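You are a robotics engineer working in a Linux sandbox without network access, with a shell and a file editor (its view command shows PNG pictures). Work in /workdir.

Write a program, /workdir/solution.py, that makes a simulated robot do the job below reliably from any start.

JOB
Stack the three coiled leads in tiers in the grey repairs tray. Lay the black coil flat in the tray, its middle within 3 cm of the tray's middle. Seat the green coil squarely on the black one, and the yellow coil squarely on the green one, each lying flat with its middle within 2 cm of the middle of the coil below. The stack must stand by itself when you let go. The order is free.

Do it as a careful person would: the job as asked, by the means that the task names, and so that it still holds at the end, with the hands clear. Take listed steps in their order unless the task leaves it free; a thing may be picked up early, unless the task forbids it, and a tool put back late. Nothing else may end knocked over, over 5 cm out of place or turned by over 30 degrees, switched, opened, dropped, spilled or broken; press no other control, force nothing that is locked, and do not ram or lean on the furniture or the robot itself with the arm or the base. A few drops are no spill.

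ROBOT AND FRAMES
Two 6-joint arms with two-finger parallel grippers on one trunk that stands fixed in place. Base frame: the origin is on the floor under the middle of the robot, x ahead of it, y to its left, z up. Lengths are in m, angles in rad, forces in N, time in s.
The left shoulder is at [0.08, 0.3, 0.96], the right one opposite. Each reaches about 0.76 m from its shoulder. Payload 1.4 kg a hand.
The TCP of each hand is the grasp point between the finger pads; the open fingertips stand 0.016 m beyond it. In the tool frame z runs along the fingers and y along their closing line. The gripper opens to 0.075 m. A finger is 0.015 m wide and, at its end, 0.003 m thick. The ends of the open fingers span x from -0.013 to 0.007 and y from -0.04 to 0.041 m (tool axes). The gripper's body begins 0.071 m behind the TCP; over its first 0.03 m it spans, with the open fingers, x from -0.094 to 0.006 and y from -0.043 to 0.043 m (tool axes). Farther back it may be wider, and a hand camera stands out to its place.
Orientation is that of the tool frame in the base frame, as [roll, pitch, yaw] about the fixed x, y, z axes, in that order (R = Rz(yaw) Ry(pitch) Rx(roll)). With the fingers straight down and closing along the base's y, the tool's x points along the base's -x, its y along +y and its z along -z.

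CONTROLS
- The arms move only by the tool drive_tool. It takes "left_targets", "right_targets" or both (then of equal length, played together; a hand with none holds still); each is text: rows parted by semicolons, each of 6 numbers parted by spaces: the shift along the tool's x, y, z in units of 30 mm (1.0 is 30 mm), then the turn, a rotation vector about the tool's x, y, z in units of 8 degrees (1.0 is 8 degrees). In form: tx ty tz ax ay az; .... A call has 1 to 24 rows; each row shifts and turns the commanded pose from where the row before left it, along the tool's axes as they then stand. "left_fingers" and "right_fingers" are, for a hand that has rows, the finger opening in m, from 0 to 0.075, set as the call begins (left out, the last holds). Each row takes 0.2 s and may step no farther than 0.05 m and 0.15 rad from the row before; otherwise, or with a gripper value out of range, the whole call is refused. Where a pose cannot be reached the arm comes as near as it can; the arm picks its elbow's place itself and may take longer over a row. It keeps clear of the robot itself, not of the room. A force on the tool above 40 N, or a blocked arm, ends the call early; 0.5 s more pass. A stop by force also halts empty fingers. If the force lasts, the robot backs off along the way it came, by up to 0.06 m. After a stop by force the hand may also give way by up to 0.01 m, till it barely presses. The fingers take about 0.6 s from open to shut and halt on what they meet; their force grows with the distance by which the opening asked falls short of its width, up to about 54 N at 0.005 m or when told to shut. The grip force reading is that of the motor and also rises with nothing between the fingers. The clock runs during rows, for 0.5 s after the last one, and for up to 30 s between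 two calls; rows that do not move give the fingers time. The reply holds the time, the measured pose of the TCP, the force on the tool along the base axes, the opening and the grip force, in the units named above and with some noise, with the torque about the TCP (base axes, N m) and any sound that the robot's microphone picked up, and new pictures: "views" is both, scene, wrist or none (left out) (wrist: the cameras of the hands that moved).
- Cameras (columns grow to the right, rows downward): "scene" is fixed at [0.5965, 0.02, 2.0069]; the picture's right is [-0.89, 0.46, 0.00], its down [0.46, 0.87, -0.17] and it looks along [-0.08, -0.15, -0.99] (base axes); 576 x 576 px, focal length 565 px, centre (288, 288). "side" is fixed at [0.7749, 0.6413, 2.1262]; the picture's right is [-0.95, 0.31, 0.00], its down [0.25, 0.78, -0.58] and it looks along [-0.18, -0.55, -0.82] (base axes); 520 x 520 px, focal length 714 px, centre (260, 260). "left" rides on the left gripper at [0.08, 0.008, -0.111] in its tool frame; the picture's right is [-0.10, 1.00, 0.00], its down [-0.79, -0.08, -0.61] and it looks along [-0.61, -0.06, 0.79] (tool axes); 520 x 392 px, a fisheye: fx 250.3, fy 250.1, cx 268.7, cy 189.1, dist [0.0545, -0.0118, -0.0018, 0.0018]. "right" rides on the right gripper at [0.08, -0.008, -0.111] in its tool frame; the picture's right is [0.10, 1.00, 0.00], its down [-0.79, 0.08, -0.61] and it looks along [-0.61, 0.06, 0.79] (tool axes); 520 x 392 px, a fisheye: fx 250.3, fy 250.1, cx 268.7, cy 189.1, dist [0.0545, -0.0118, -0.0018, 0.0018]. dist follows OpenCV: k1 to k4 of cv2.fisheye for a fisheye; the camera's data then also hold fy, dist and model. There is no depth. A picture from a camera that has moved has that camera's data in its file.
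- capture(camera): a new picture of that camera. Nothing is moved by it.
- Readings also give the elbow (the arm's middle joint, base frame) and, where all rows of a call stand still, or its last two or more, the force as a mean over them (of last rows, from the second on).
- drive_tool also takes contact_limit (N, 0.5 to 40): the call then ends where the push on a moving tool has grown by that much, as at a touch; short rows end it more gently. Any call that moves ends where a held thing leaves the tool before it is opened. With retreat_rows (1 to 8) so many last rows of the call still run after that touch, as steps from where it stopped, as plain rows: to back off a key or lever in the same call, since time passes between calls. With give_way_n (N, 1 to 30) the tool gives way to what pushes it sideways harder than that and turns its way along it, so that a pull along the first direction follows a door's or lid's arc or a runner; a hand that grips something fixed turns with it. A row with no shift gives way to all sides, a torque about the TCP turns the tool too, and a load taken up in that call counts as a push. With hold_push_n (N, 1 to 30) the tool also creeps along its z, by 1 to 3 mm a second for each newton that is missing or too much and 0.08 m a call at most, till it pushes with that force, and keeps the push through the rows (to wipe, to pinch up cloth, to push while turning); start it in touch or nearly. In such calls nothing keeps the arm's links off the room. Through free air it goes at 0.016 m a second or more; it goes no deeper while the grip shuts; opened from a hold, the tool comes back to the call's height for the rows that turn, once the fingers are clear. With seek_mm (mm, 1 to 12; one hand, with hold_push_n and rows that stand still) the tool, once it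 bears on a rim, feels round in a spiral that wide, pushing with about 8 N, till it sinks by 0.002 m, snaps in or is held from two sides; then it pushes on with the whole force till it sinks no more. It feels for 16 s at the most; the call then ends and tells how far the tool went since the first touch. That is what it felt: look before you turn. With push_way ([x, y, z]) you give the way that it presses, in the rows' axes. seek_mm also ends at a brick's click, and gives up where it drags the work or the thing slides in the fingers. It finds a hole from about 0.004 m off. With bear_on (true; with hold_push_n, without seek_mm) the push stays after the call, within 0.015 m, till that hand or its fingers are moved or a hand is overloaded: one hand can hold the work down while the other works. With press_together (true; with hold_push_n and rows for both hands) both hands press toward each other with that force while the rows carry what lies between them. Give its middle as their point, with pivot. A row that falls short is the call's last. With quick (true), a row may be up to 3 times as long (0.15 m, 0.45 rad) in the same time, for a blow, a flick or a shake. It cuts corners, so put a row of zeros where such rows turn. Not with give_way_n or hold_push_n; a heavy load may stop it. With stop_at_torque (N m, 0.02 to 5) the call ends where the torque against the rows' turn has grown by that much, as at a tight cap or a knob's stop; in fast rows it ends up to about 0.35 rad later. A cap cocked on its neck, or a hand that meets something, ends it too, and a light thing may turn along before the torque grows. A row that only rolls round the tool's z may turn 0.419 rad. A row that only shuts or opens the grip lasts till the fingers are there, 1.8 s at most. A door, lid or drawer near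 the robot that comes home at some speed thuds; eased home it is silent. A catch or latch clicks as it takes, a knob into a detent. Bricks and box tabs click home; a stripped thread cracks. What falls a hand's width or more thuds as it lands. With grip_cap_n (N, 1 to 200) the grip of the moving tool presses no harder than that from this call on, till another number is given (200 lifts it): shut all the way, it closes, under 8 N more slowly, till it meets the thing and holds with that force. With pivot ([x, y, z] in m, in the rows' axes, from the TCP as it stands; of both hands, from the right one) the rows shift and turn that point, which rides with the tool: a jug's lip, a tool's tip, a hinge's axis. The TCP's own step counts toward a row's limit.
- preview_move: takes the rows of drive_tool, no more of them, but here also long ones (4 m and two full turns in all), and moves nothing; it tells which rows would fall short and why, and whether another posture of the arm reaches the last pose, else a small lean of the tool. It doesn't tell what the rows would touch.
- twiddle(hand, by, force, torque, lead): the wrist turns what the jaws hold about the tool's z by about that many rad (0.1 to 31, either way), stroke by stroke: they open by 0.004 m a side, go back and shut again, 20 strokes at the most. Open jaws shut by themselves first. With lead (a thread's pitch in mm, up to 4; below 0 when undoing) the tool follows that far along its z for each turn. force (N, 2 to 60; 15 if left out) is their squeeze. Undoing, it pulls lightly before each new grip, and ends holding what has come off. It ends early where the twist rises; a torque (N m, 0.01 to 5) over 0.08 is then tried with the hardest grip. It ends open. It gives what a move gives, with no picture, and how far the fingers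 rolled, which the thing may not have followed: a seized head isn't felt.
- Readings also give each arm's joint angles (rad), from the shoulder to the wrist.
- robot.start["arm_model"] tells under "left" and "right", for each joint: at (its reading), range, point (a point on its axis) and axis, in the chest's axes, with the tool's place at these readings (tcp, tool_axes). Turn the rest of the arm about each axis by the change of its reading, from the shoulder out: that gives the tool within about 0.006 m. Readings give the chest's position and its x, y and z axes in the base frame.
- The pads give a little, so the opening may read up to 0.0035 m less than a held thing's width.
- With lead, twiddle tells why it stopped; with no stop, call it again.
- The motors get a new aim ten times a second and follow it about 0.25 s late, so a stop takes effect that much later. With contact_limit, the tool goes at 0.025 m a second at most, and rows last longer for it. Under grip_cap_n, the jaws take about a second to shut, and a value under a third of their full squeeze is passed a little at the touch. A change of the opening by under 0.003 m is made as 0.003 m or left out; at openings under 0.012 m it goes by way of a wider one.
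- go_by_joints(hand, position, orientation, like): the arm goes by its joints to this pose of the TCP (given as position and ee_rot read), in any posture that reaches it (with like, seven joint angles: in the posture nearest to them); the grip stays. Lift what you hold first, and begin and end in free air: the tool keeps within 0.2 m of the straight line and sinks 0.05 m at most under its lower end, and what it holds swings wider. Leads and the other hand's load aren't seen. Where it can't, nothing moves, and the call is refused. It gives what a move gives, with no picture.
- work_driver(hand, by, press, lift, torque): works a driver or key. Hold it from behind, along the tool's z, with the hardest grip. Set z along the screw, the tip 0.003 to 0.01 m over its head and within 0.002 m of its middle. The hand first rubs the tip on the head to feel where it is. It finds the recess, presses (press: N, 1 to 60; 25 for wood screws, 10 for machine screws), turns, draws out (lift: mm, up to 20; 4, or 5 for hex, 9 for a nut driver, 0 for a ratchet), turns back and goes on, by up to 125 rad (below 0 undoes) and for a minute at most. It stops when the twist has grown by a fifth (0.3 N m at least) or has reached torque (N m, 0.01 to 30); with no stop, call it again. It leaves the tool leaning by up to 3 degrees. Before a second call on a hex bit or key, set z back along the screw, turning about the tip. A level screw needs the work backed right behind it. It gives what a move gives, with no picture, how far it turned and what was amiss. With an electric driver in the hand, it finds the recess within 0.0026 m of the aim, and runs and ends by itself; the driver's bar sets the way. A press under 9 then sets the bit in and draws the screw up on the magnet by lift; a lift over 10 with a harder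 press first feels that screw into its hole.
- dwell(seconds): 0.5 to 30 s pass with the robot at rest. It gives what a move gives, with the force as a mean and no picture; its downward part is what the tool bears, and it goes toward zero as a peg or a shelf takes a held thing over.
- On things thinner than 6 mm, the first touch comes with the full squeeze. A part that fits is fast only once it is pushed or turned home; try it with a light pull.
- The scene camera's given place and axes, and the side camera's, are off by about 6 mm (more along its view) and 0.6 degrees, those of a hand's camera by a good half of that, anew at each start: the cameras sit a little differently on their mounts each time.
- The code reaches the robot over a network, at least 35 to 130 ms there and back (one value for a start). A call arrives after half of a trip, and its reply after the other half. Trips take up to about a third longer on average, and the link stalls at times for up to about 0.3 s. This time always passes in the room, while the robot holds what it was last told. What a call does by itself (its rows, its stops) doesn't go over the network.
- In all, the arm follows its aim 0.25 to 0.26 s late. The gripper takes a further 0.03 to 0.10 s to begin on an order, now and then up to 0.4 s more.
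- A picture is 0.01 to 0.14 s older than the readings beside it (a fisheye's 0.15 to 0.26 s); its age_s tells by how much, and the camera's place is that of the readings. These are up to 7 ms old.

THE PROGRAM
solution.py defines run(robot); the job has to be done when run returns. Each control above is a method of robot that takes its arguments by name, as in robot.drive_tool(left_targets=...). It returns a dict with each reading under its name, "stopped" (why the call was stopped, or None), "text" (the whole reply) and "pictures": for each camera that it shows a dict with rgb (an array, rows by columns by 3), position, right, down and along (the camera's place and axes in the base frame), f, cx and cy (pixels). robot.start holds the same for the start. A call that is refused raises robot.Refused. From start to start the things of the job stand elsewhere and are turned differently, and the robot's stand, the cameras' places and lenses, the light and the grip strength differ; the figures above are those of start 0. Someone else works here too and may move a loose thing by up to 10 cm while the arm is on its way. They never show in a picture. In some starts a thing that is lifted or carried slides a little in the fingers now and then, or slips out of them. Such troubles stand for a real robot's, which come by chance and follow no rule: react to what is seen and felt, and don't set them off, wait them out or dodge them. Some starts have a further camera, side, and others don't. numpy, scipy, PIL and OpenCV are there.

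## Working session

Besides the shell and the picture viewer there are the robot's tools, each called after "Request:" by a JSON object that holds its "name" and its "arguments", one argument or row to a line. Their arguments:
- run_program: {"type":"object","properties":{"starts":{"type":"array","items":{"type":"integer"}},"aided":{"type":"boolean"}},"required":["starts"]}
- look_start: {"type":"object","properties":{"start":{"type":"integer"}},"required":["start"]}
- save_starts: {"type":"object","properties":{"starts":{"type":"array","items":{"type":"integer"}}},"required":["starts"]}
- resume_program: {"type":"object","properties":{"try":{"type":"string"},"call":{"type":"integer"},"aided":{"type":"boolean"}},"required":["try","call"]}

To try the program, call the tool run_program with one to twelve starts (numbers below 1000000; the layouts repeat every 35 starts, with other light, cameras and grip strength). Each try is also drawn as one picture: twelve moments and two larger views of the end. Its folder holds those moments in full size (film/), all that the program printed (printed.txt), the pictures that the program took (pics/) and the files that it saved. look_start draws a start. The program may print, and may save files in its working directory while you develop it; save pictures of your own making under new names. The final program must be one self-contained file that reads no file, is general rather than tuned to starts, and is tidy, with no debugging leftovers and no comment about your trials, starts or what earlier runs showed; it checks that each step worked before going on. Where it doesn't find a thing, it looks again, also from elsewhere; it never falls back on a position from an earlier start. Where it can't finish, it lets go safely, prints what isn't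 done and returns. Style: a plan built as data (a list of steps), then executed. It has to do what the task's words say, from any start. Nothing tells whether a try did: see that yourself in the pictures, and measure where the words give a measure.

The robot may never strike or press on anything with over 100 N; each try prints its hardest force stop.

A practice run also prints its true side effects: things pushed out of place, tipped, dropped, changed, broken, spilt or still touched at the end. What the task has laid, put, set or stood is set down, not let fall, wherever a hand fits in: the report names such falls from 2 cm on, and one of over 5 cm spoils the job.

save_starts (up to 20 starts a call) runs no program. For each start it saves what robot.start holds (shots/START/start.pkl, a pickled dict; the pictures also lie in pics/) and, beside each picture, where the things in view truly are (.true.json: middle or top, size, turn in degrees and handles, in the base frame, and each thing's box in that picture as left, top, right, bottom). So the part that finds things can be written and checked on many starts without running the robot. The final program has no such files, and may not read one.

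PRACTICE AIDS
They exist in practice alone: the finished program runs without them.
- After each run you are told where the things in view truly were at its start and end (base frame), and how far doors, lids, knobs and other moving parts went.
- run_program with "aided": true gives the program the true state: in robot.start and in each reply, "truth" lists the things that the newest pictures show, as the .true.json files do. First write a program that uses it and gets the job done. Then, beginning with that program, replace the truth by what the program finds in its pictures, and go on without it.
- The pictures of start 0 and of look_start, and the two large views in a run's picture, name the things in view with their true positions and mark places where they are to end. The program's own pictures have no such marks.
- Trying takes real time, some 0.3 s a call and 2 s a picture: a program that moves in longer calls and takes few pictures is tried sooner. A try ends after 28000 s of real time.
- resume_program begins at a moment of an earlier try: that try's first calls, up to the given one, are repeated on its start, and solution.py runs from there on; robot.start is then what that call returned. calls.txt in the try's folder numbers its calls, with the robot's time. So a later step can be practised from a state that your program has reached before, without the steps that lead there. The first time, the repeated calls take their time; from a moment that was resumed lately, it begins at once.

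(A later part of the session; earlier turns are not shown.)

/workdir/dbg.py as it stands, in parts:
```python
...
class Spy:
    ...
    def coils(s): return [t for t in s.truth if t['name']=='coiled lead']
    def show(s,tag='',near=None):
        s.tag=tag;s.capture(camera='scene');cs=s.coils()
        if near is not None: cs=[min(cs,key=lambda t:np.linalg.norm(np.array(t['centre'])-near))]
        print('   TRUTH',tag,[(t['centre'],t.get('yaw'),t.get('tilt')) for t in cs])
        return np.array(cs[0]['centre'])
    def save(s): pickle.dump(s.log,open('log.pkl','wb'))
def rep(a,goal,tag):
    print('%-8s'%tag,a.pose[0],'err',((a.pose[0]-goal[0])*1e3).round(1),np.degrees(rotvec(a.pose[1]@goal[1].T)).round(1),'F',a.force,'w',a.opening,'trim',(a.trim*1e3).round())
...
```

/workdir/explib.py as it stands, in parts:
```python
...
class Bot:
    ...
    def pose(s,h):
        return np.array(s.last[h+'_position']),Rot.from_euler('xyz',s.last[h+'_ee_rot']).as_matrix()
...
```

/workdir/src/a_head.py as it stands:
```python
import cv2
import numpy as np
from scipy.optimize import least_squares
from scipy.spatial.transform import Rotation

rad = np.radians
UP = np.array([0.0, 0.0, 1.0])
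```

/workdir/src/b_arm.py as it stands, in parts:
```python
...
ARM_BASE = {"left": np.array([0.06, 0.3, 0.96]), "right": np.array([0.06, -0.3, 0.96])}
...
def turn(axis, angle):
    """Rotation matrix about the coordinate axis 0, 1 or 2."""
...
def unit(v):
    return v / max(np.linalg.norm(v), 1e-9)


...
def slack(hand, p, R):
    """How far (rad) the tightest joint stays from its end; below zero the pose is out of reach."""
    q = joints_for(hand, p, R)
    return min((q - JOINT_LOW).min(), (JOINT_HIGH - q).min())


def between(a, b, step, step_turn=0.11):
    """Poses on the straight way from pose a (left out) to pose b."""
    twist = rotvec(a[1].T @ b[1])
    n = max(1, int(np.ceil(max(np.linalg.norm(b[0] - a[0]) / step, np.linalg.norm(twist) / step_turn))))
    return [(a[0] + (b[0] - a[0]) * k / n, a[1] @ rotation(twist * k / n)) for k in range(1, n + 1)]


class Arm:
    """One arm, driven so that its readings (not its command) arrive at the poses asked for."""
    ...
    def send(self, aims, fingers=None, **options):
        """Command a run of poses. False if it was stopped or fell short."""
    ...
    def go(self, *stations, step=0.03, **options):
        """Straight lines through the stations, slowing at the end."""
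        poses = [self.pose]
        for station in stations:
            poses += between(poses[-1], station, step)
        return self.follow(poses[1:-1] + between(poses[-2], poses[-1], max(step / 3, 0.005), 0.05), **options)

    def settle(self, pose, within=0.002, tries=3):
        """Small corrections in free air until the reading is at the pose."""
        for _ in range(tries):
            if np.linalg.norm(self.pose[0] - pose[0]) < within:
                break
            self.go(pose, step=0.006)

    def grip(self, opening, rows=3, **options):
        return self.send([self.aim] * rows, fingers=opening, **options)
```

```bash
cd /workdir; cat > e5.py <<'E'
def run(robot):
    r=Spy(robot);a=Arm(r,'right')
    try:
        C=r.show(near=np.array([.83,-.3,.9]))
        a.go((a.pose[0]*[1,1,0]+[0,0,1.0],a.pose[1]))
        first=True
        for g,roll,inset,push,w in ((70,75,.016,8,0),(70,55,.016,8,0),(64,75,.016,8,0),(64,55,.016,8,0),(58,75,.018,6,0),(58,50,.018,6,0)):
          for k in range(3):
            u=unit((C-ARM_BASE['right'])*[1,1,0]);yaw0=np.arctan2(u[1],u[0])
            tip=C-(.058-inset)*u;tip[2]=.931
            R=turn(2,yaw0)@turn(1,-rad(g))@turn(2,rad(roll))@np.diag([-1.,1,-1])
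            P=tip-.016*R[:,2]
            if first: a.go((np.array([.5,-.3,1.02]),R),fingers=0.0);first=False
            G=(P+[0,0,.025],R);a.go(G)
            r.capture(camera='scene');C0=C;C=np.array(min(r.coils(),key=lambda t:np.linalg.norm(t['centre']-C))['centre'])
            if np.linalg.norm(C-C0)<.003: break
          print('====',g,roll,inset,push,C,slack('right',P,R))
          a.settle(G)
          G=(P+[0,0,-.005],R);a.go(G,step=.005,free=False);rep(a,G,'down')
          way=list(R.T@-UP)
          a.send([a.aim]*8,hold_push_n=push,push_way=way);rep(a,G,'press')
          r.tag='down';r.capture(camera='right')
          p0=a.pose[0]
          a.send(between(a.aim,(a.aim[0]-.03*u,R),.005),hold_push_n=push,push_way=way);rep(a,G,'drag');print('   hand moved',(a.pose[0]-p0)*1e3)
          r.capture(camera='right')
          a.aim=a.pose
          G=(a.pose[0]+[0,0,.06],R);a.go(G,step=.015,free=False)
          robot.go_by_joints(hand='right',position=list(G[0]),orientation=list(Rotation.from_matrix(R).as_euler('xyz')));a.aim=G;a.grip(0.,1);rep(a,G,'sync')
          C0=C;C=r.show('up',C);print('   coil moved',(C-C0)*1e3)
    finally: r.save()
    print('\n'*3000)
E
cat src/a_head.py src/b_arm.py dbg.py e5.py > solution.py
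```

```text
(no output)
```

Request:
{"name": "run_program", "arguments": {
  "starts": [3],
  "aided": true
}}

```text
start 3: the program ran to its end; ended at 91 s after 82 calls; force stops 0; side effects: none; picture: runs/009_start3/film.png
truly, at the start (base frame, m): coiled lead middle [0.604, 0.345, 0.915], turned -35.0 degrees; repairs tray top [0.57, 0.022, 0.904], turned -90.0 degrees; coiled lead middle [0.523, -0.304, 0.915], turned -168.0 degrees; coiled lead middle [0.809, -0.284, 0.915], turned 44.0 degrees; offcut of cable middle [0.438, -0.553, 0.883]; repairs tray middle [0.57, 0.022, 0.925], turned -90.0 degrees; case lid middle [0.182, -0.667, 1.06], turned to 0.0 degrees (shut 0.0, open 88.0); channel four level knob middle [0.653, 0.541, 0.944], turned to 110.0 degrees (shut 0.0, open 270.0)
truly, at the end (base frame, m): coiled lead middle [0.604, 0.345, 0.915], turned -35.0 degrees; repairs tray top [0.57, 0.022, 0.904], turned -90.0 degrees; coiled lead middle [0.515, -0.306, 0.915], turned -169.0 degrees; coiled lead middle [0.713, -0.223, 0.915], turned 42.0 degrees; repairs tray middle [0.57, 0.022, 0.925], turned -90.0 degrees; offcut of cable middle [0.438, -0.553, 0.883]; channel four level knob middle [0.653, 0.541, 0.944], turned to 110.0 degrees (shut 0.0, open 270.0)
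truly, parts that move: case lid turns from 0 (shut) to 88 (open) degrees: 0 at the start, 0 to 0 on the way, 0 at the end; channel four level knob turns from 0 (shut) to 270 (open) degrees: 110 at the start, 110 to 110 on the way, 110 at the end
```

```bash
cd /workdir; for s in 3; do grep -v '^$' $(ls -d runs/*_start$s|tail -1)/printed.txt | cut -c1-200 | tr -s ' ' | sed 's/trim \[[^]]*\]//; s/q-goal \[[^]]*\]//'; done
```

```text
 TRUTH [([0.809, -0.284, 0.915], 44.0, 0)]
==== 70 75 0.016 8 [ 0.803 -0.209 0.915] 0.7579581426820801
down [ 0.7476 -0.2163 0.9391] err [ 1.2 -0.4 7.6] [-0.1 -1.2 -0.2] F [-0.9 0.6 2.5] w 0.0 
press [ 0.7516 -0.2161 0.937 ] err [ 5.2 -0.2 5.5] [ 0.1 -4.3 -0.3] F [-1.4 -0.6 4. ] w 0.0 
drag [ 0.7322 -0.2173 0.9354] err [-14.2 -1.4 3.9] [ 0.8 -9.9 0.3] F [8.9 0.7 2.6] w 0.0 
 hand moved [-19.4 -1.2 -1.6]
sync [ 0.7333 -0.2175 0.985 ] err [ 1.1 -0.2 -10.4] [-0. 0.9 0.1] F [7. 2. 0.3] w 0.0 
 TRUTH up [([0.785, -0.211, 0.915], 41.0, 0)]
 coil moved [-18. -2. 0.]
==== 70 55 0.016 8 [ 0.785 -0.211 0.915] 0.9420977972907677
down [ 0.7298 -0.217 0.9403] err [1.4 0.9 8.8] [ 0.1 -1.3 -0.1] F [-1.3 -0.4 3.2] w 0.0 
press [ 0.7354 -0.2159 0.938 ] err [7. 2. 6.5] [ 0.6 -4.5 -0.1] F [-0.5 0.5 4.4] w 0.0 
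drag [ 0.7182 -0.218 0.937 ] err [-10.2 -0.1 5.5] [ 1.2 -10.2 0.8] F [8.4 1.2 3.2] w 0.0 
 hand moved [-17.2 -2.1 -1. ]
sync [ 0.719 -0.2177 0.987 ] err [ 0.8 0.3 -10. ] [-0. 1. -0.3] F [ 6.2 2.1 -0.8] w 0.0 
 TRUTH up [([0.766, -0.214, 0.915], 42.0, 0)]
 coil moved [-19. -3. 0.]
==== 64 75 0.016 8 [ 0.766 -0.214 0.915] 0.7674925998738078
down [ 0.7108 -0.2209 0.94 ] err [ 0.8 -0.1 7. ] [ 0.2 -0.9 0.2] F [0.1 0. 2.7] w 0.0 
press [ 0.7171 -0.2194 0.9368] err [7.1 1.4 3.8] [ 0.7 -4. 0.3] F [-2. -0.3 4.8] w 0.0 
drag [ 0.7007 -0.2206 0.9361] err [-9.3 0.2 3.1] [ 1.3 -9.9 0.8] F [6.5 0.2 2.4] w 0.0 
 hand moved [-16.4 -1.2 -0.7]
sync [ 0.7011 -0.2211 0.9851] err [ 0.4 -0.5 -11. ] [-0. 1.2 -0.3] F [ 4.1 0.7 -1.2] w 0.0 
 TRUTH up [([0.748, -0.217, 0.915], 42.0, 0)]
 coil moved [-18. -3. 0.]
==== 64 55 0.016 8 [ 0.748 -0.217 0.915] 1.0778360177902861
down [ 0.6926 -0.2231 0.9419] err [0.6 0.7 8.9] [ 0.1 -0.8 0.2] F [1.4 0. 2.2] w 0.0 
press [ 0.6987 -0.2216 0.9384] err [6.7 2.2 5.4] [ 0.7 -4. -0. ] F [-1. 0. 3.7] w 0.0 
drag [ 0.6822 -0.2202 0.9412] err [-9.8 3.6 8.2] [-2.2 -9.7 2.9] F [7. 2.8 5.3] w 0.0 
 hand moved [-16.5 1.4 2.8]
sync [ 0.6834 -0.2236 0.9911] err [ 1.2 -3.4 -10.1] [-0.1 1.4 -0.5] F [5.3 0.2 0.5] w 0.0 
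 TRUTH up [([0.748, -0.217, 0.915], 42.0, 0)]
 coil moved [0. 0. 0.]
==== 58 75 0.018 6 [ 0.748 -0.217 0.915] 0.7756222891479467
down [ 0.6968 -0.2239 0.9396] err [ 2. -0.5 5.1] [-0.1 -0.5 0.2] F [-0.3 0.7 4. ] w 0.0 
press [ 0.7016 -0.2228 0.9365] err [6.8 0.6 2. ] [ 0.4 -3. 0.2] F [-1.1 -0.7 4. ] w 0.0 
drag [ 0.6884 -0.2235 0.9363] err [-6.4 -0.1 1.8] [ 1.3 -9.4 0.5] F [9.5 1.7 2.8] w 0.0 
 hand moved [-13.2 -0.7 -0.2]
sync [ 0.6883 -0.2242 0.9852] err [ -0.1 -0.7 -11.1] [-0. 1.3 -0.1] F [7. 1. 0.1] w 0.0 
 TRUTH up [([0.73, -0.22, 0.915], 42.0, 0)]
 coil moved [-18. -3. 0.]
==== 58 50 0.018 6 [ 0.73 -0.22 0.915] 1.026299601270659
down [ 0.6768 -0.2254 0.9428] err [-0. 1. 8.3] [ 0.2 -0.7 -0. ] F [0.6 0. 2.5] w 0.0 
press [ 0.6829 -0.2248 0.9385] err [6.1 1.6 4. ] [ 0.7 -3.1 -0. ] F [-1.7 -0.3 4.2] w 0.0 
drag [ 0.6711 -0.2251 0.9385] err [-5.7 1.3 4. ] [ 1. -8.6 0.9] F [8.6 2.2 3.3] w 0.0 
 hand moved [-11.8 -0.3 0. ]
sync [ 0.6713 -0.2254 0.9871] err [ 0.2 -0.3 -11.4] [ 0. 1.6 -0.4] F [6.2 1.6 0.1] w 0.0 
 TRUTH up [([0.713, -0.223, 0.915], 42.0, 0)]
 coil moved [-17. -3. 0.]
```

```bash
cd /workdir; cat > avg.py <<'E'
import pickle,json,numpy as np,cv2
def load(s): return pickle.load(open(f'shots/{s}/start.pkl','rb'))
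def proj(c,p):
    d=p-c['position'];z=d@c['along'];return np.stack([c['cx']+c['f']*(d@c['right'])/z,c['cy']+c['f']*(d@c['down'])/z],-1)
g=np.arange(-100,101)*.001;X,Y=np.meshgrid(g,-g)
out=[]
for k in range(3):
    ims=[]
    for s in range(40):
        d=load(s);c=d['pictures']['scene']
        t=[x for x in json.load(open(f'shots/{s}/pics/000_scene.true.json'))['things'] if x['name']=='coiled lead'][k]
        C=np.array(t['centre']);v=c['position']-C
        if np.hypot(*v[:2])/v[2]>.33 or t['centre'][2]>.916: continue
        a=np.radians(t['yaw']);P=np.stack([C[0]+X*np.cos(a)-Y*np.sin(a),C[1]+X*np.sin(a)+Y*np.cos(a),X*0+.918],-1)
        uv=proj(c,P).astype(np.float32)-.5
        ims.append(cv2.remap(c['rgb'],uv[...,0],uv[...,1],cv2.INTER_CUBIC).astype(np.float32))
    def feat(i):
        r,gr,b=i[...,0],i[...,1],i[...,2];S=r+gr+b+20
        f=[-S/500,(gr-r)/S*4,(r+gr-2*b)/S*2][k];return cv2.GaussianBlur(f-np.median(f),(0,0),1.5)
    ref=np.exp(-((np.hypot(X/.056,Y/.063)-1)*.06/.005)**2).astype(np.float32)[30:-30,30:-30]
    for it in range(2):
        al=[];sh=[]
        for i in ims:
            m=cv2.matchTemplate(feat(i),ref,cv2.TM_CCOEFF_NORMED);y,x=np.unravel_index(m.argmax(),m.shape);sh.append((x-30,y-30))
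            al.append(np.roll(i,(30-y,30-x),(0,1)))
        A=np.median(al,0).astype(np.float32);ref=feat(A)[30:-30,30:-30]
    print(k,len(ims),np.mean(sh,0),np.std(sh,0))
    A=cv2.resize(np.clip(A[20:-20,20:-20,::-1]*1.15,0,255).astype(np.uint8),None,fx=3,fy=3,interpolation=cv2.INTER_CUBIC)
    for v in range(-80,81,10):
        p=int((v+80.5)*3);cv2.line(A,(p,237),(p,245),(0,0,255));cv2.line(A,(237,p),(245,p),(0,0,255))
    out.append(A)
cv2.imwrite('v/t.png',np.hstack(out))
E
python3 avg.py
```

```text
0 23 [-0.08695652 -1.30434783] [8.1342702  9.94084583]
1 13 [-2.07692308  0.46153846] [10.02659186  8.00591497]
2 15 [1.26666667 2.2       ] [7.45177086 6.81371167]
```

View /workdir/v/t.png

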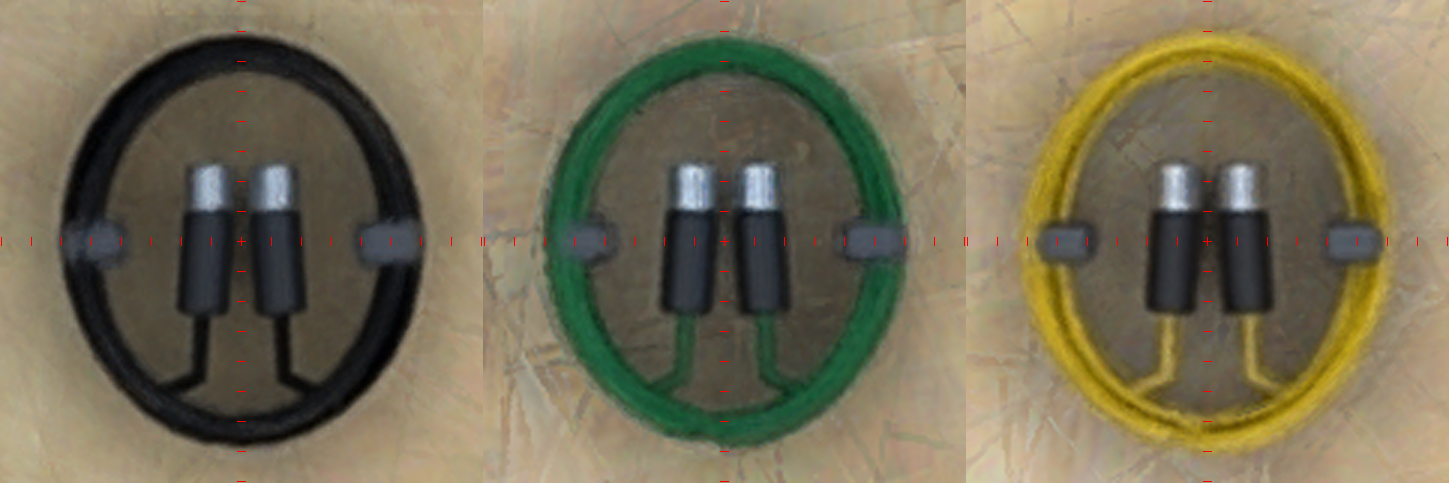

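```bash
cd /workdir; cat > col.py <<'E'
import pickle,json,numpy as np,cv2
np.set_printoptions(precision=2,suppress=True,linewidth=170)
def load(s): return pickle.load(open(f'shots/{s}/start.pkl','rb'))
def proj(c,p):
    d=p-c['position'];z=d@c['along'];return np.stack([c['cx']+c['f']*(d@c['right'])/z,c['cy']+c['f']*(d@c['down'])/z],-1)
def samp(c,P):
    uv=proj(c,P).astype(np.float32);return cv2.remap(c['rgb'],uv[...,0],uv[...,1],cv2.INTER_LINEAR,borderMode=cv2.BORDER_REPLICATE).reshape(-1,3).astype(float)
for cam in('scene','side'):
  W=[];T=[];T2=[];K=[]
  for s in range(40):
    d=load(s);c=d['pictures'][cam]
    th=json.load(open(f'shots/{s}/pics/000_scene.true.json'))['things']
    X,Y=np.meshgrid(np.arange(.45,.85,.005),np.arange(-.4,.4,.005));w=np.median(samp(c,np.stack([X,Y,X*0+.9],-1)),0);W.append(w)
    t=[x for x in th if 'top' in x and 'tray' in x['name']][0]['top']
    X,Y=np.meshgrid(np.arange(-.06,.06,.005),np.arange(-.09,.09,.005));p=samp(c,np.stack([X+t[0],Y+t[1],X*0+.91],-1))/w
    T.append(np.median(p,0));T2.append(np.percentile(p.mean(1),[2,98]))
  W=np.array(W);print(cam,'wood',W.min(0),np.median(W,0),W.max(0),'B/R',np.percentile(W[:,2]/W[:,0],[0,50,100]),'G/R',np.percentile(W[:,1]/W[:,0],[0,50,100]))
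  print('  tray/wood',np.min(T,0),np.median(T,0),np.max(T,0),np.min(T2,0),np.max(T2,0))
for h in('left','right'):
  W=[]
  for s in range(40):
    im=load(s)['pictures'][h]['rgb'].reshape(-1,3).astype(float);m=(im[:,0]>1.12*im[:,2])&(im[:,2]>.4*im[:,0])&(im[:,0]>90);W.append(np.median(im[m],0))
  W=np.array(W);print(h,'wood',W.min(0),np.median(W,0),W.max(0),'B/R',np.percentile(W[:,2]/W[:,0],[0,50,100]),'G/R',np.percentile(W[:,1]/W[:,0],[0,50,100]))
for f,pts in(('runs/003_start0/pics/016_left.png',[(170,30),(120,135),(200,240),(340,240),(80,150),(100,200),(330,80),(150,65),(175,150)]),('runs/006_start18/pics/010_right.png',[(195,110),(255,120),(410,320),(290,240),(330,80),(283,150)])):
    im=cv2.imread(f)[:,:,::-1];print([tuple(int(v) for v in im[y-2:y+3,x-2:x+3].mean((0,1))) for x,y in pts])
E
python3 col.py
```

```text
scene wood [120. 108.  86.] [159. 147. 118.] [195. 177. 150.] B/R [0.66 0.73 0.88] G/R [0.84 0.9  1.01]
  tray/wood [0.37 0.48 0.71] [0.45 0.56 0.79] [0.53 0.64 0.92] [0.36 0.55] [0.57 0.78]
side wood [131. 114.  91.] [163.5 142.5 118. ] [197. 176. 155.] B/R [0.57 0.72 0.9 ] G/R [0.79 0.88 1.01]
  tray/wood [0.38 0.49 0.7 ] [0.43 0.55 0.79] [0.71 0.85 1.13] [0.3  0.56] [0.58 1.36]
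left wood [143. 122.  89.] [182.5 160.  128. ] [221. 202. 172.] B/R [0.59 0.71 0.81] G/R [0.79 0.88 0.95]
right wood [140. 125. 107.] [186.  165.  139.5] [222. 202. 180.] B/R [0.67 0.77 0.82] G/R [0.84 0.9  0.94]
[(13, 14, 18), (16, 16, 16), (34, 34, 32), (36, 36, 34), (36, 38, 37), (54, 65, 78), (149, 138, 112), (12, 15, 18), (12, 13, 14)]
[(117, 104, 19), (70, 61, 8), (6, 33, 19), (37, 36, 33), (137, 129, 111), (87, 83, 69)]
```

```bash
cd /workdir; ls; cat src/a_head.py src/b_arm.py; cat dbg.py
```

```text
ana3.py
avg.py
col.py
dbg.py
e1.py
e2.py
e3.py
e4.py
e5.py
explib.py
kin.py
kin0.py
mont.py
pics
runs
shots
solution.py
src
start0
summ.py
tile.py
v
zoom.py
zoom2.py
import cv2
import numpy as np
from scipy.optimize import least_squares
from scipy.spatial.transform import Rotation

rad = np.radians
UP = np.array([0.0, 0.0, 1.0])


# ---------------------------------------------------------------- arms

ARM_BASE = {"left": np.array([0.06, 0.3, 0.96]), "right": np.array([0.06, -0.3, 0.96])}
SHOULDER_OUT, UPPER_ARM, WRIST_LINK = 0.02, 0.264, 0.074
FOREARM, FOREARM_BEND = np.hypot(0.245, 0.06), np.arctan2(0.06, 0.245)
WRIST_TO_TCP = np.array([0.044, 0.0, 0.1663])
TOOL_AT_ZERO = np.array([[0.0, 0.0, 1.0], [0.0, 1.0, 0.0], [-1.0, 0.0, 0.0]])
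JOINT_LOW = np.array([-2.5, -1.5, FOREARM_BEND + 0.12, -1.52, -1.52, -2.04])
JOINT_HIGH = np.array([2.5, 2.0, 3.0, 1.52, 1.52, 2.04])
FRICTION_LAG = np.array([0.0035, 0.0105, 0.008, 0.0065, 0.006, 0.005])


def turn(axis, angle):
    """Rotation matrix about the coordinate axis 0, 1 or 2."""
    c, s = np.cos(angle), np.sin(angle)
    i, j = (axis + 1) % 3, (axis + 2) % 3
    m = np.eye(3)
    m[i, i], m[i, j], m[j, i], m[j, j] = c, -s, s, c
    return m


def rotvec(matrix):
    return Rotation.from_matrix(matrix).as_rotvec()


def rotation(vector):
    return Rotation.from_rotvec(vector).as_matrix()


def unit(v):
    return v / max(np.linalg.norm(v), 1e-9)


def tool_axes(yaw, pitch, lean=0.0):
    """Fingers down, pitched about their closing line, that line leaned, all turned by yaw."""
    return turn(2, yaw) @ turn(0, lean) @ turn(1, -pitch) @ np.diag([-1.0, 1.0, -1.0])


def joints_for(hand, p, R):
    """Joint angles for a tool pose; beyond reach the elbow comes out straight."""
    w = p - R @ WRIST_TO_TCP - ARM_BASE[hand]
    swing = np.arctan2(w[1], w[0])
    m = turn(2, -swing) @ R @ TOOL_AT_ZERO.T
    pitch = np.arctan2(-m[2, 0], m[0, 0])
    x = np.hypot(w[0], w[1]) - SHOULDER_OUT - WRIST_LINK * np.cos(pitch)
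    z = w[2] + WRIST_LINK * np.sin(pitch)
    cosine = (x * x + z * z - UPPER_ARM ** 2 - FOREARM ** 2) / (2 * UPPER_ARM * FOREARM)
    bend = np.arccos(min(1.0, max(-1.0, cosine)))
    lift = np.arctan2(x, z) - np.arctan2(FOREARM * np.sin(bend), UPPER_ARM + FOREARM * np.cos(bend))
    elbow = bend + FOREARM_BEND
    return np.array([swing, lift, elbow, pitch - lift - elbow + np.pi / 2,
                     np.arcsin(min(1.0, max(-1.0, m[1, 0]))), np.arctan2(-m[1, 2], m[1, 1])])


def pose_for(hand, q):
    """Tool pose at the given joint angles."""
    fore = q[1] + q[2] - FOREARM_BEND
    pitch = q[1] + q[2] + q[3] - np.pi / 2
    x = SHOULDER_OUT + UPPER_ARM * np.sin(q[1]) + FOREARM * np.sin(fore) + WRIST_LINK * np.cos(pitch)
    z = UPPER_ARM * np.cos(q[1]) + FOREARM * np.cos(fore) - WRIST_LINK * np.sin(pitch)
    R = turn(2, q[0]) @ turn(1, pitch) @ turn(2, q[4]) @ turn(0, q[5]) @ TOOL_AT_ZERO
    return ARM_BASE[hand] + turn(2, q[0]) @ [x, 0.0, z] + R @ WRIST_TO_TCP, R


def slack(hand, p, R):
    """How far (rad) the tightest joint stays from its end; below zero the pose is out of reach."""
    q = joints_for(hand, p, R)
    return min((q - JOINT_LOW).min(), (JOINT_HIGH - q).min())


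def between(a, b, step, step_turn=0.11):
    """Poses on the straight way from pose a (left out) to pose b."""
    twist = rotvec(a[1].T @ b[1])
    n = max(1, int(np.ceil(max(np.linalg.norm(b[0] - a[0]) / step, np.linalg.norm(twist) / step_turn))))
    return [(a[0] + (b[0] - a[0]) * k / n, a[1] @ rotation(twist * k / n)) for k in range(1, n + 1)]


class Arm:
    """One arm, driven so that its readings (not its command) arrive at the poses asked for."""

    def __init__(self, robot, hand):
        self.robot, self.hand = robot, hand
        self.take(robot.start)
        self.aim = self.pose
        self.trim = np.zeros(6)

    def take(self, reply):
        self.pose = (np.array(reply[self.hand + "_position"], float),
                     Rotation.from_euler("xyz", reply[self.hand + "_ee_rot"]).as_matrix())
        self.force = np.array(reply[self.hand + "_force"], float)
        self.opening = reply[self.hand + "_grip_width"]
        self.squeeze = reply[self.hand + "_grip_force"]

    def send(self, aims, fingers=None, **options):
        """Command a run of poses. False if it was stopped or fell short."""
        poses = [self.aim]
        for aim in aims:
            poses += between(poses[-1], aim, 0.048, 0.145)
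        for k in range(0, len(poses) - 1, 24):
            part = poses[k:k + 25]
            rows = [np.r_[a[1].T @ (b[0] - a[0]) / 0.03, rotvec(a[1].T @ b[1]) / rad(8)]
                    for a, b in zip(part, part[1:])]
            options[self.hand + "_targets"] = "; ".join(" ".join("%.5f" % v for v in row) for row in rows)
            if fingers is not None:
                options[self.hand + "_fingers"] = fingers
            reply = self.robot.drive_tool(**options)
            self.take(reply)
            self.aim = part[-1]
            if reply["stopped"] or "out of reach" in reply["text"]:
                self.aim = self.pose
                return False
        return True

    def follow(self, poses, free=True, **options):
        """Go through the poses, each joint led by its friction. In free air the leftover error is learnt."""
        start = at = joints_for(self.hand, *self.pose)
        lead, aims = np.zeros(6), []
        for pose in poses:
            q = np.clip(joints_for(self.hand, *pose), JOINT_LOW, JOINT_HIGH)
            moves = np.abs(q - at) > 0.002
            lead = np.where(moves, np.sign(q - at) * FRICTION_LAG, lead)
            at = np.where(moves, q, at)
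            aims.append(pose_for(self.hand, np.clip(q + lead + self.trim, JOINT_LOW - 0.01, JOINT_HIGH + 0.01)))
        arrived = self.send(aims + aims[-1:], **options)
        if arrived and free:
            missed = np.clip(q - joints_for(self.hand, *self.pose), -0.02, 0.02)
            self.trim = np.clip(self.trim + 0.5 * missed * (at != start), -0.04, 0.04)
        return arrived

    def go(self, *stations, step=0.03, **options):
        """Straight lines through the stations, slowing at the end."""
        poses = [self.pose]
        for station in stations:
            poses += between(poses[-1], station, step)
        return self.follow(poses[1:-1] + between(poses[-2], poses[-1], max(step / 3, 0.005), 0.05), **options)

    def settle(self, pose, within=0.002, tries=3):
        """Small corrections in free air until the reading is at the pose."""
        for _ in range(tries):
            if np.linalg.norm(self.pose[0] - pose[0]) < within:
                break
            self.go(pose, step=0.006)

    def grip(self, opening, rows=3, **options):
        return self.send([self.aim] * rows, fingers=opening, **options)

import pickle
np.set_printoptions(precision=4,suppress=True,linewidth=170)
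class Spy:
    def __init__(s,r): s.r=r;s.start=r.start;s.Refused=r.Refused;s.log=[];s.truth=r.start.get('truth');s.tag=''
    def __getattr__(s,n):
        f=getattr(s.r,n)
        def g(**k):
            rep=f(**k)
            if rep.get('truth'): s.truth=rep['truth']
            s.log.append((s.tag,n,rep))
            if rep.get('stopped') or 'out of reach' in rep['text']: print('   !!',[l[:170] for l in rep['text'].split('\n') if not l.startswith(('left_','right_','chest','clock','left joints','right joints'))])
            return rep
        return g
    def coils(s): return [t for t in s.truth if t['name']=='coiled lead']
    def show(s,tag='',near=None):
        s.tag=tag;s.capture(camera='scene');cs=s.coils()
        if near is not None: cs=[min(cs,key=lambda t:np.linalg.norm(np.array(t['centre'])-near))]
        print('   TRUTH',tag,[(t['centre'],t.get('yaw'),t.get('tilt')) for t in cs])
        return np.array(cs[0]['centre'])
    def save(s): pickle.dump(s.log,open('log.pkl','wb'))
def rep(a,goal,tag):
    print('%-8s'%tag,a.pose[0],'err',((a.pose[0]-goal[0])*1e3).round(1),np.degrees(rotvec(a.pose[1]@goal[1].T)).round(1),'F',a.force,'w',a.opening,'trim',(a.trim*1e3).round())
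def repq(a,goal,tag):
    q=joints_for(a.hand,*goal);m=joints_for(a.hand,*a.pose);c=joints_for(a.hand,*a.aim)
    print('%-7s'%tag,'err',((a.pose[0]-goal[0])*1e3).round(1),'q-goal',((m-q)*1e3).round()[:4],'aim-q',((c-m)*1e3).round()[:4],'trim',(a.trim*1e3).round()[:4],'F',a.force)
```

```bash
cd /workdir; cat e5.py; cat tile.py; ls runs; ls shots/0 shots/0/pics; cat shots/0/pics/000_scene.true.json; cat shots/0/pics/000_scene.json
```

```text
def run(robot):
    r=Spy(robot);a=Arm(r,'right')
    try:
        C=r.show(near=np.array([.83,-.3,.9]))
        a.go((a.pose[0]*[1,1,0]+[0,0,1.0],a.pose[1]))
        first=True
        for g,roll,inset,push,w in ((70,75,.016,8,0),(70,55,.016,8,0),(64,75,.016,8,0),(64,55,.016,8,0),(58,75,.018,6,0),(58,50,.018,6,0)):
          for k in range(3):
            u=unit((C-ARM_BASE['right'])*[1,1,0]);yaw0=np.arctan2(u[1],u[0])
            tip=C-(.058-inset)*u;tip[2]=.931
            R=turn(2,yaw0)@turn(1,-rad(g))@turn(2,rad(roll))@np.diag([-1.,1,-1])
            P=tip-.016*R[:,2]
            if first: a.go((np.array([.5,-.3,1.02]),R),fingers=0.0);first=False
            G=(P+[0,0,.025],R);a.go(G)
            r.capture(camera='scene');C0=C;C=np.array(min(r.coils(),key=lambda t:np.linalg.norm(t['centre']-C))['centre'])
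            if np.linalg.norm(C-C0)<.003: break
          print('====',g,roll,inset,push,C,slack('right',P,R))
          a.settle(G)
          G=(P+[0,0,-.005],R);a.go(G,step=.005,free=False);rep(a,G,'down')
          way=list(R.T@-UP)
          a.send([a.aim]*8,hold_push_n=push,push_way=way);rep(a,G,'press')
          r.tag='down';r.capture(camera='right')
          p0=a.pose[0]
          a.send(between(a.aim,(a.aim[0]-.03*u,R),.005),hold_push_n=push,push_way=way);rep(a,G,'drag');print('   hand moved',(a.pose[0]-p0)*1e3)
          r.capture(camera='right')
          a.aim=a.pose
          G=(a.pose[0]+[0,0,.06],R);a.go(G,step=.015,free=False)
          robot.go_by_joints(hand='right',position=list(G[0]),orientation=list(Rotation.from_matrix(R).as_euler('xyz')));a.aim=G;a.grip(0.,1);rep(a,G,'sync')
          C0=C;C=r.show('up',C);print('   coil moved',(C-C0)*1e3)
    finally: r.save()
    print('\n'*3000)
import sys,cv2,numpy as np
out,cols,sc=sys.argv[1],int(sys.argv[2]),float(sys.argv[3])
ims=[cv2.imread(f) for f in sys.argv[4:]]
H=max(i.shape[0] for i in ims);W=max(i.shape[1] for i in ims)
r=[]
for f,i in zip(sys.argv[4:],ims):
    i=cv2.copyMakeBorder(i,0,H-i.shape[0],0,W-i.shape[1],0);i=cv2.resize(i,None,fx=sc,fy=sc,interpolation=cv2.INTER_AREA if sc<1 else cv2.INTER_CUBIC)
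    cv2.putText(i,f.split('/')[-1][:-4],(4,16),0,.5,(0,0,255),1);r.append(i)
while len(r)%cols:r.append(r[0]*0)
cv2.imwrite(out,np.vstack([np.hstack(r[k:k+cols]) for k in range(0,len(r),cols)]))
003_start0
004_start35
005_start12
005_start5
006_start18
007_start19
008_start3
008_start9
009_start3
shots/0:
pics
start.pkl

shots/0/pics:
000_left.json
000_left.png
000_left.true.json
000_right.json
000_right.png
000_right.true.json
000_scene.json
000_scene.png
000_scene.true.json
000_side.json
000_side.png
000_side.true.json
{"time_s": 0.0, "things": [{"name": "coiled lead", "centre": [0.558, 0.142, 0.915], "size": [0.125, 0.139, 0.03], "yaw": -176.0, "tilt": 0, "foot_top_z": [0.9, 0.931], "box": [302, 402, 371, 475]}, {"name": "repairs tray", "top": [0.533, -0.1, 0.904], "size": [0.24, 0.18], "yaw": -90.0}, {"name": "coiled lead", "centre": [0.491, -0.32, 0.915], "size": [0.125, 0.139, 0.03], "yaw": -101.0, "tilt": 0, "foot_top_z": [0.9, 0.931], "box": [221, 182, 289, 242]}, {"name": "coiled lead", "centre": [0.772, -0.352, 0.915], "size": [0.125, 0.139, 0.03], "yaw": 140.0, "tilt": 0, "foot_top_z": [0.9, 0.931], "box": [87, 227, 152, 297]}, {"name": "offcut of cable", "centre": [0.438, -0.553, 0.883], "corners": [[0.525, -0.538, 0.902], [0.523, -0.448, 0.902], [0.357, -0.597, 0.863], [0.357, -0.597, 0.857]], "top_z": 0.904, "box": [190, 76, 254, 168]}, {"name": "repairs tray", "centre": [0.533, -0.1, 0.925], "size": [0.26, 0.2, 0.05], "yaw": -90.0, "tilt": 0, "foot_top_z": [0.9, 0.95], "box": [211, 234, 366, 402]}, {"name": "channel four level knob", "centre": [0.616, 0.419, 0.944], "handles": [[0.616, 0.419, 0.947]], "moves": "turns", "axis": [0.0, 0.0, -1.0], "pivot": [0.616, 0.419, 0.935], "now": 110.0, "shut_open": [0.0, 270.0]}, {"name": "channel three level knob", "centre":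 [0.616, 0.469, 0.944], "handles": [[0.616, 0.469, 0.947]], "moves": "turns", "axis": [0.0, 0.0, -1.0], "pivot": [0.616, 0.469, 0.935], "now": 160.0, "shut_open": [0.0, 270.0]}, {"name": "channel four bass knob", "centre": [0.659, 0.419, 0.944], "handles": [[0.659, 0.419, 0.947]], "moves": "turns", "axis": [0.0, 0.0, -1.0], "pivot": [0.659, 0.419, 0.935], "now": 70.0, "shut_open": [0.0, 270.0]}, {"name": "channel two level knob", "centre": [0.616, 0.519, 0.944], "handles": [[0.616, 0.519, 0.947]], "moves": "turns", "axis": [0.0, 0.0, -1.0], "pivot": [0.616, 0.519, 0.935], "now": 135.0, "shut_open": [0.0, 270.0]}, {"name": "channel three bass knob", "centre": [0.659, 0.469, 0.944], "handles": [[0.659, 0.469, 0.947]], "moves": "turns", "axis": [0.0, 0.0, -1.0], "pivot": [0.659, 0.469, 0.935], "now": 110.0, "shut_open": [0.0, 270.0]}, {"name": "channel one level knob", "centre": [0.616, 0.569, 0.944], "handles": [[0.616, 0.569, 0.947]], "moves": "turns", "axis": [0.0, 0.0, -1.0], "pivot": [0.616, 0.569, 0.935], "now": 70.0, "shut_open": [0.0, 270.0]}, {"name": "channel four treble knob", "centre": [0.702, 0.419, 0.944], "handles": [[0.702, 0.419, 0.947]], "moves": "turns", "axis": [0.0, 0.0, -1.0], "pivot": [0.702, 0.419, 0.935], "now": 135.0, "shut_open": [0.0, 270.0]}, {"name": "small mixer", "centre": [0.678, 0.494, 0.917], "size": [0.21, 0.21, 0.035], "yaw": -90.0, "tilt": 0, "foot_top_z": [0.9, 0.935], "box": [379, 568, 399, 576]}, {"name": "channel two bass knob", "centre": [0.659, 0.519, 0.944], "handles": [[0.659, 0.519, 0.947]], "moves": "turns", "axis": [0.0, 0.0, -1.0], "pivot": [0.659, 0.519, 0.935], "now": 160.0, "shut_open": [0.0, 270.0]}, {"name": "case lid", "centre": [0.182, -0.667, 1.06], "handles": [[0.182, -0.668, 1.166]], "moves": "turns", "axis": [-0.98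, -0.21, 0.0], "pivot": [0.187, -0.694, 0.954], "now": 0.0, "shut_open": [0.0, 88.0], "box": [253, 0, 312, 34]}]}{"position": [0.5965, 0.02, 2.0069], "right": [-0.8857, 0.4642, 0.0], "down": [0.4575, 0.8729, -0.1698], "along": [-0.0788, -0.1504, -0.9855], "f": 565.2, "cx": 288.0, "cy": 288.0, "age_s": 0.039}
```

```bash
cd /workdir; python tile.py v/a.png 4 0.85 shots/{0,1,2,3,4,5,6,7}/pics/000_scene.png; python tile.py v/b.png 3 1 runs/003_start0/pics/{016,020,023,027,031}_left.png $(ls runs/009_start3/pics/*_right.png | sed -n 2p)
```

```text
(no output)
```

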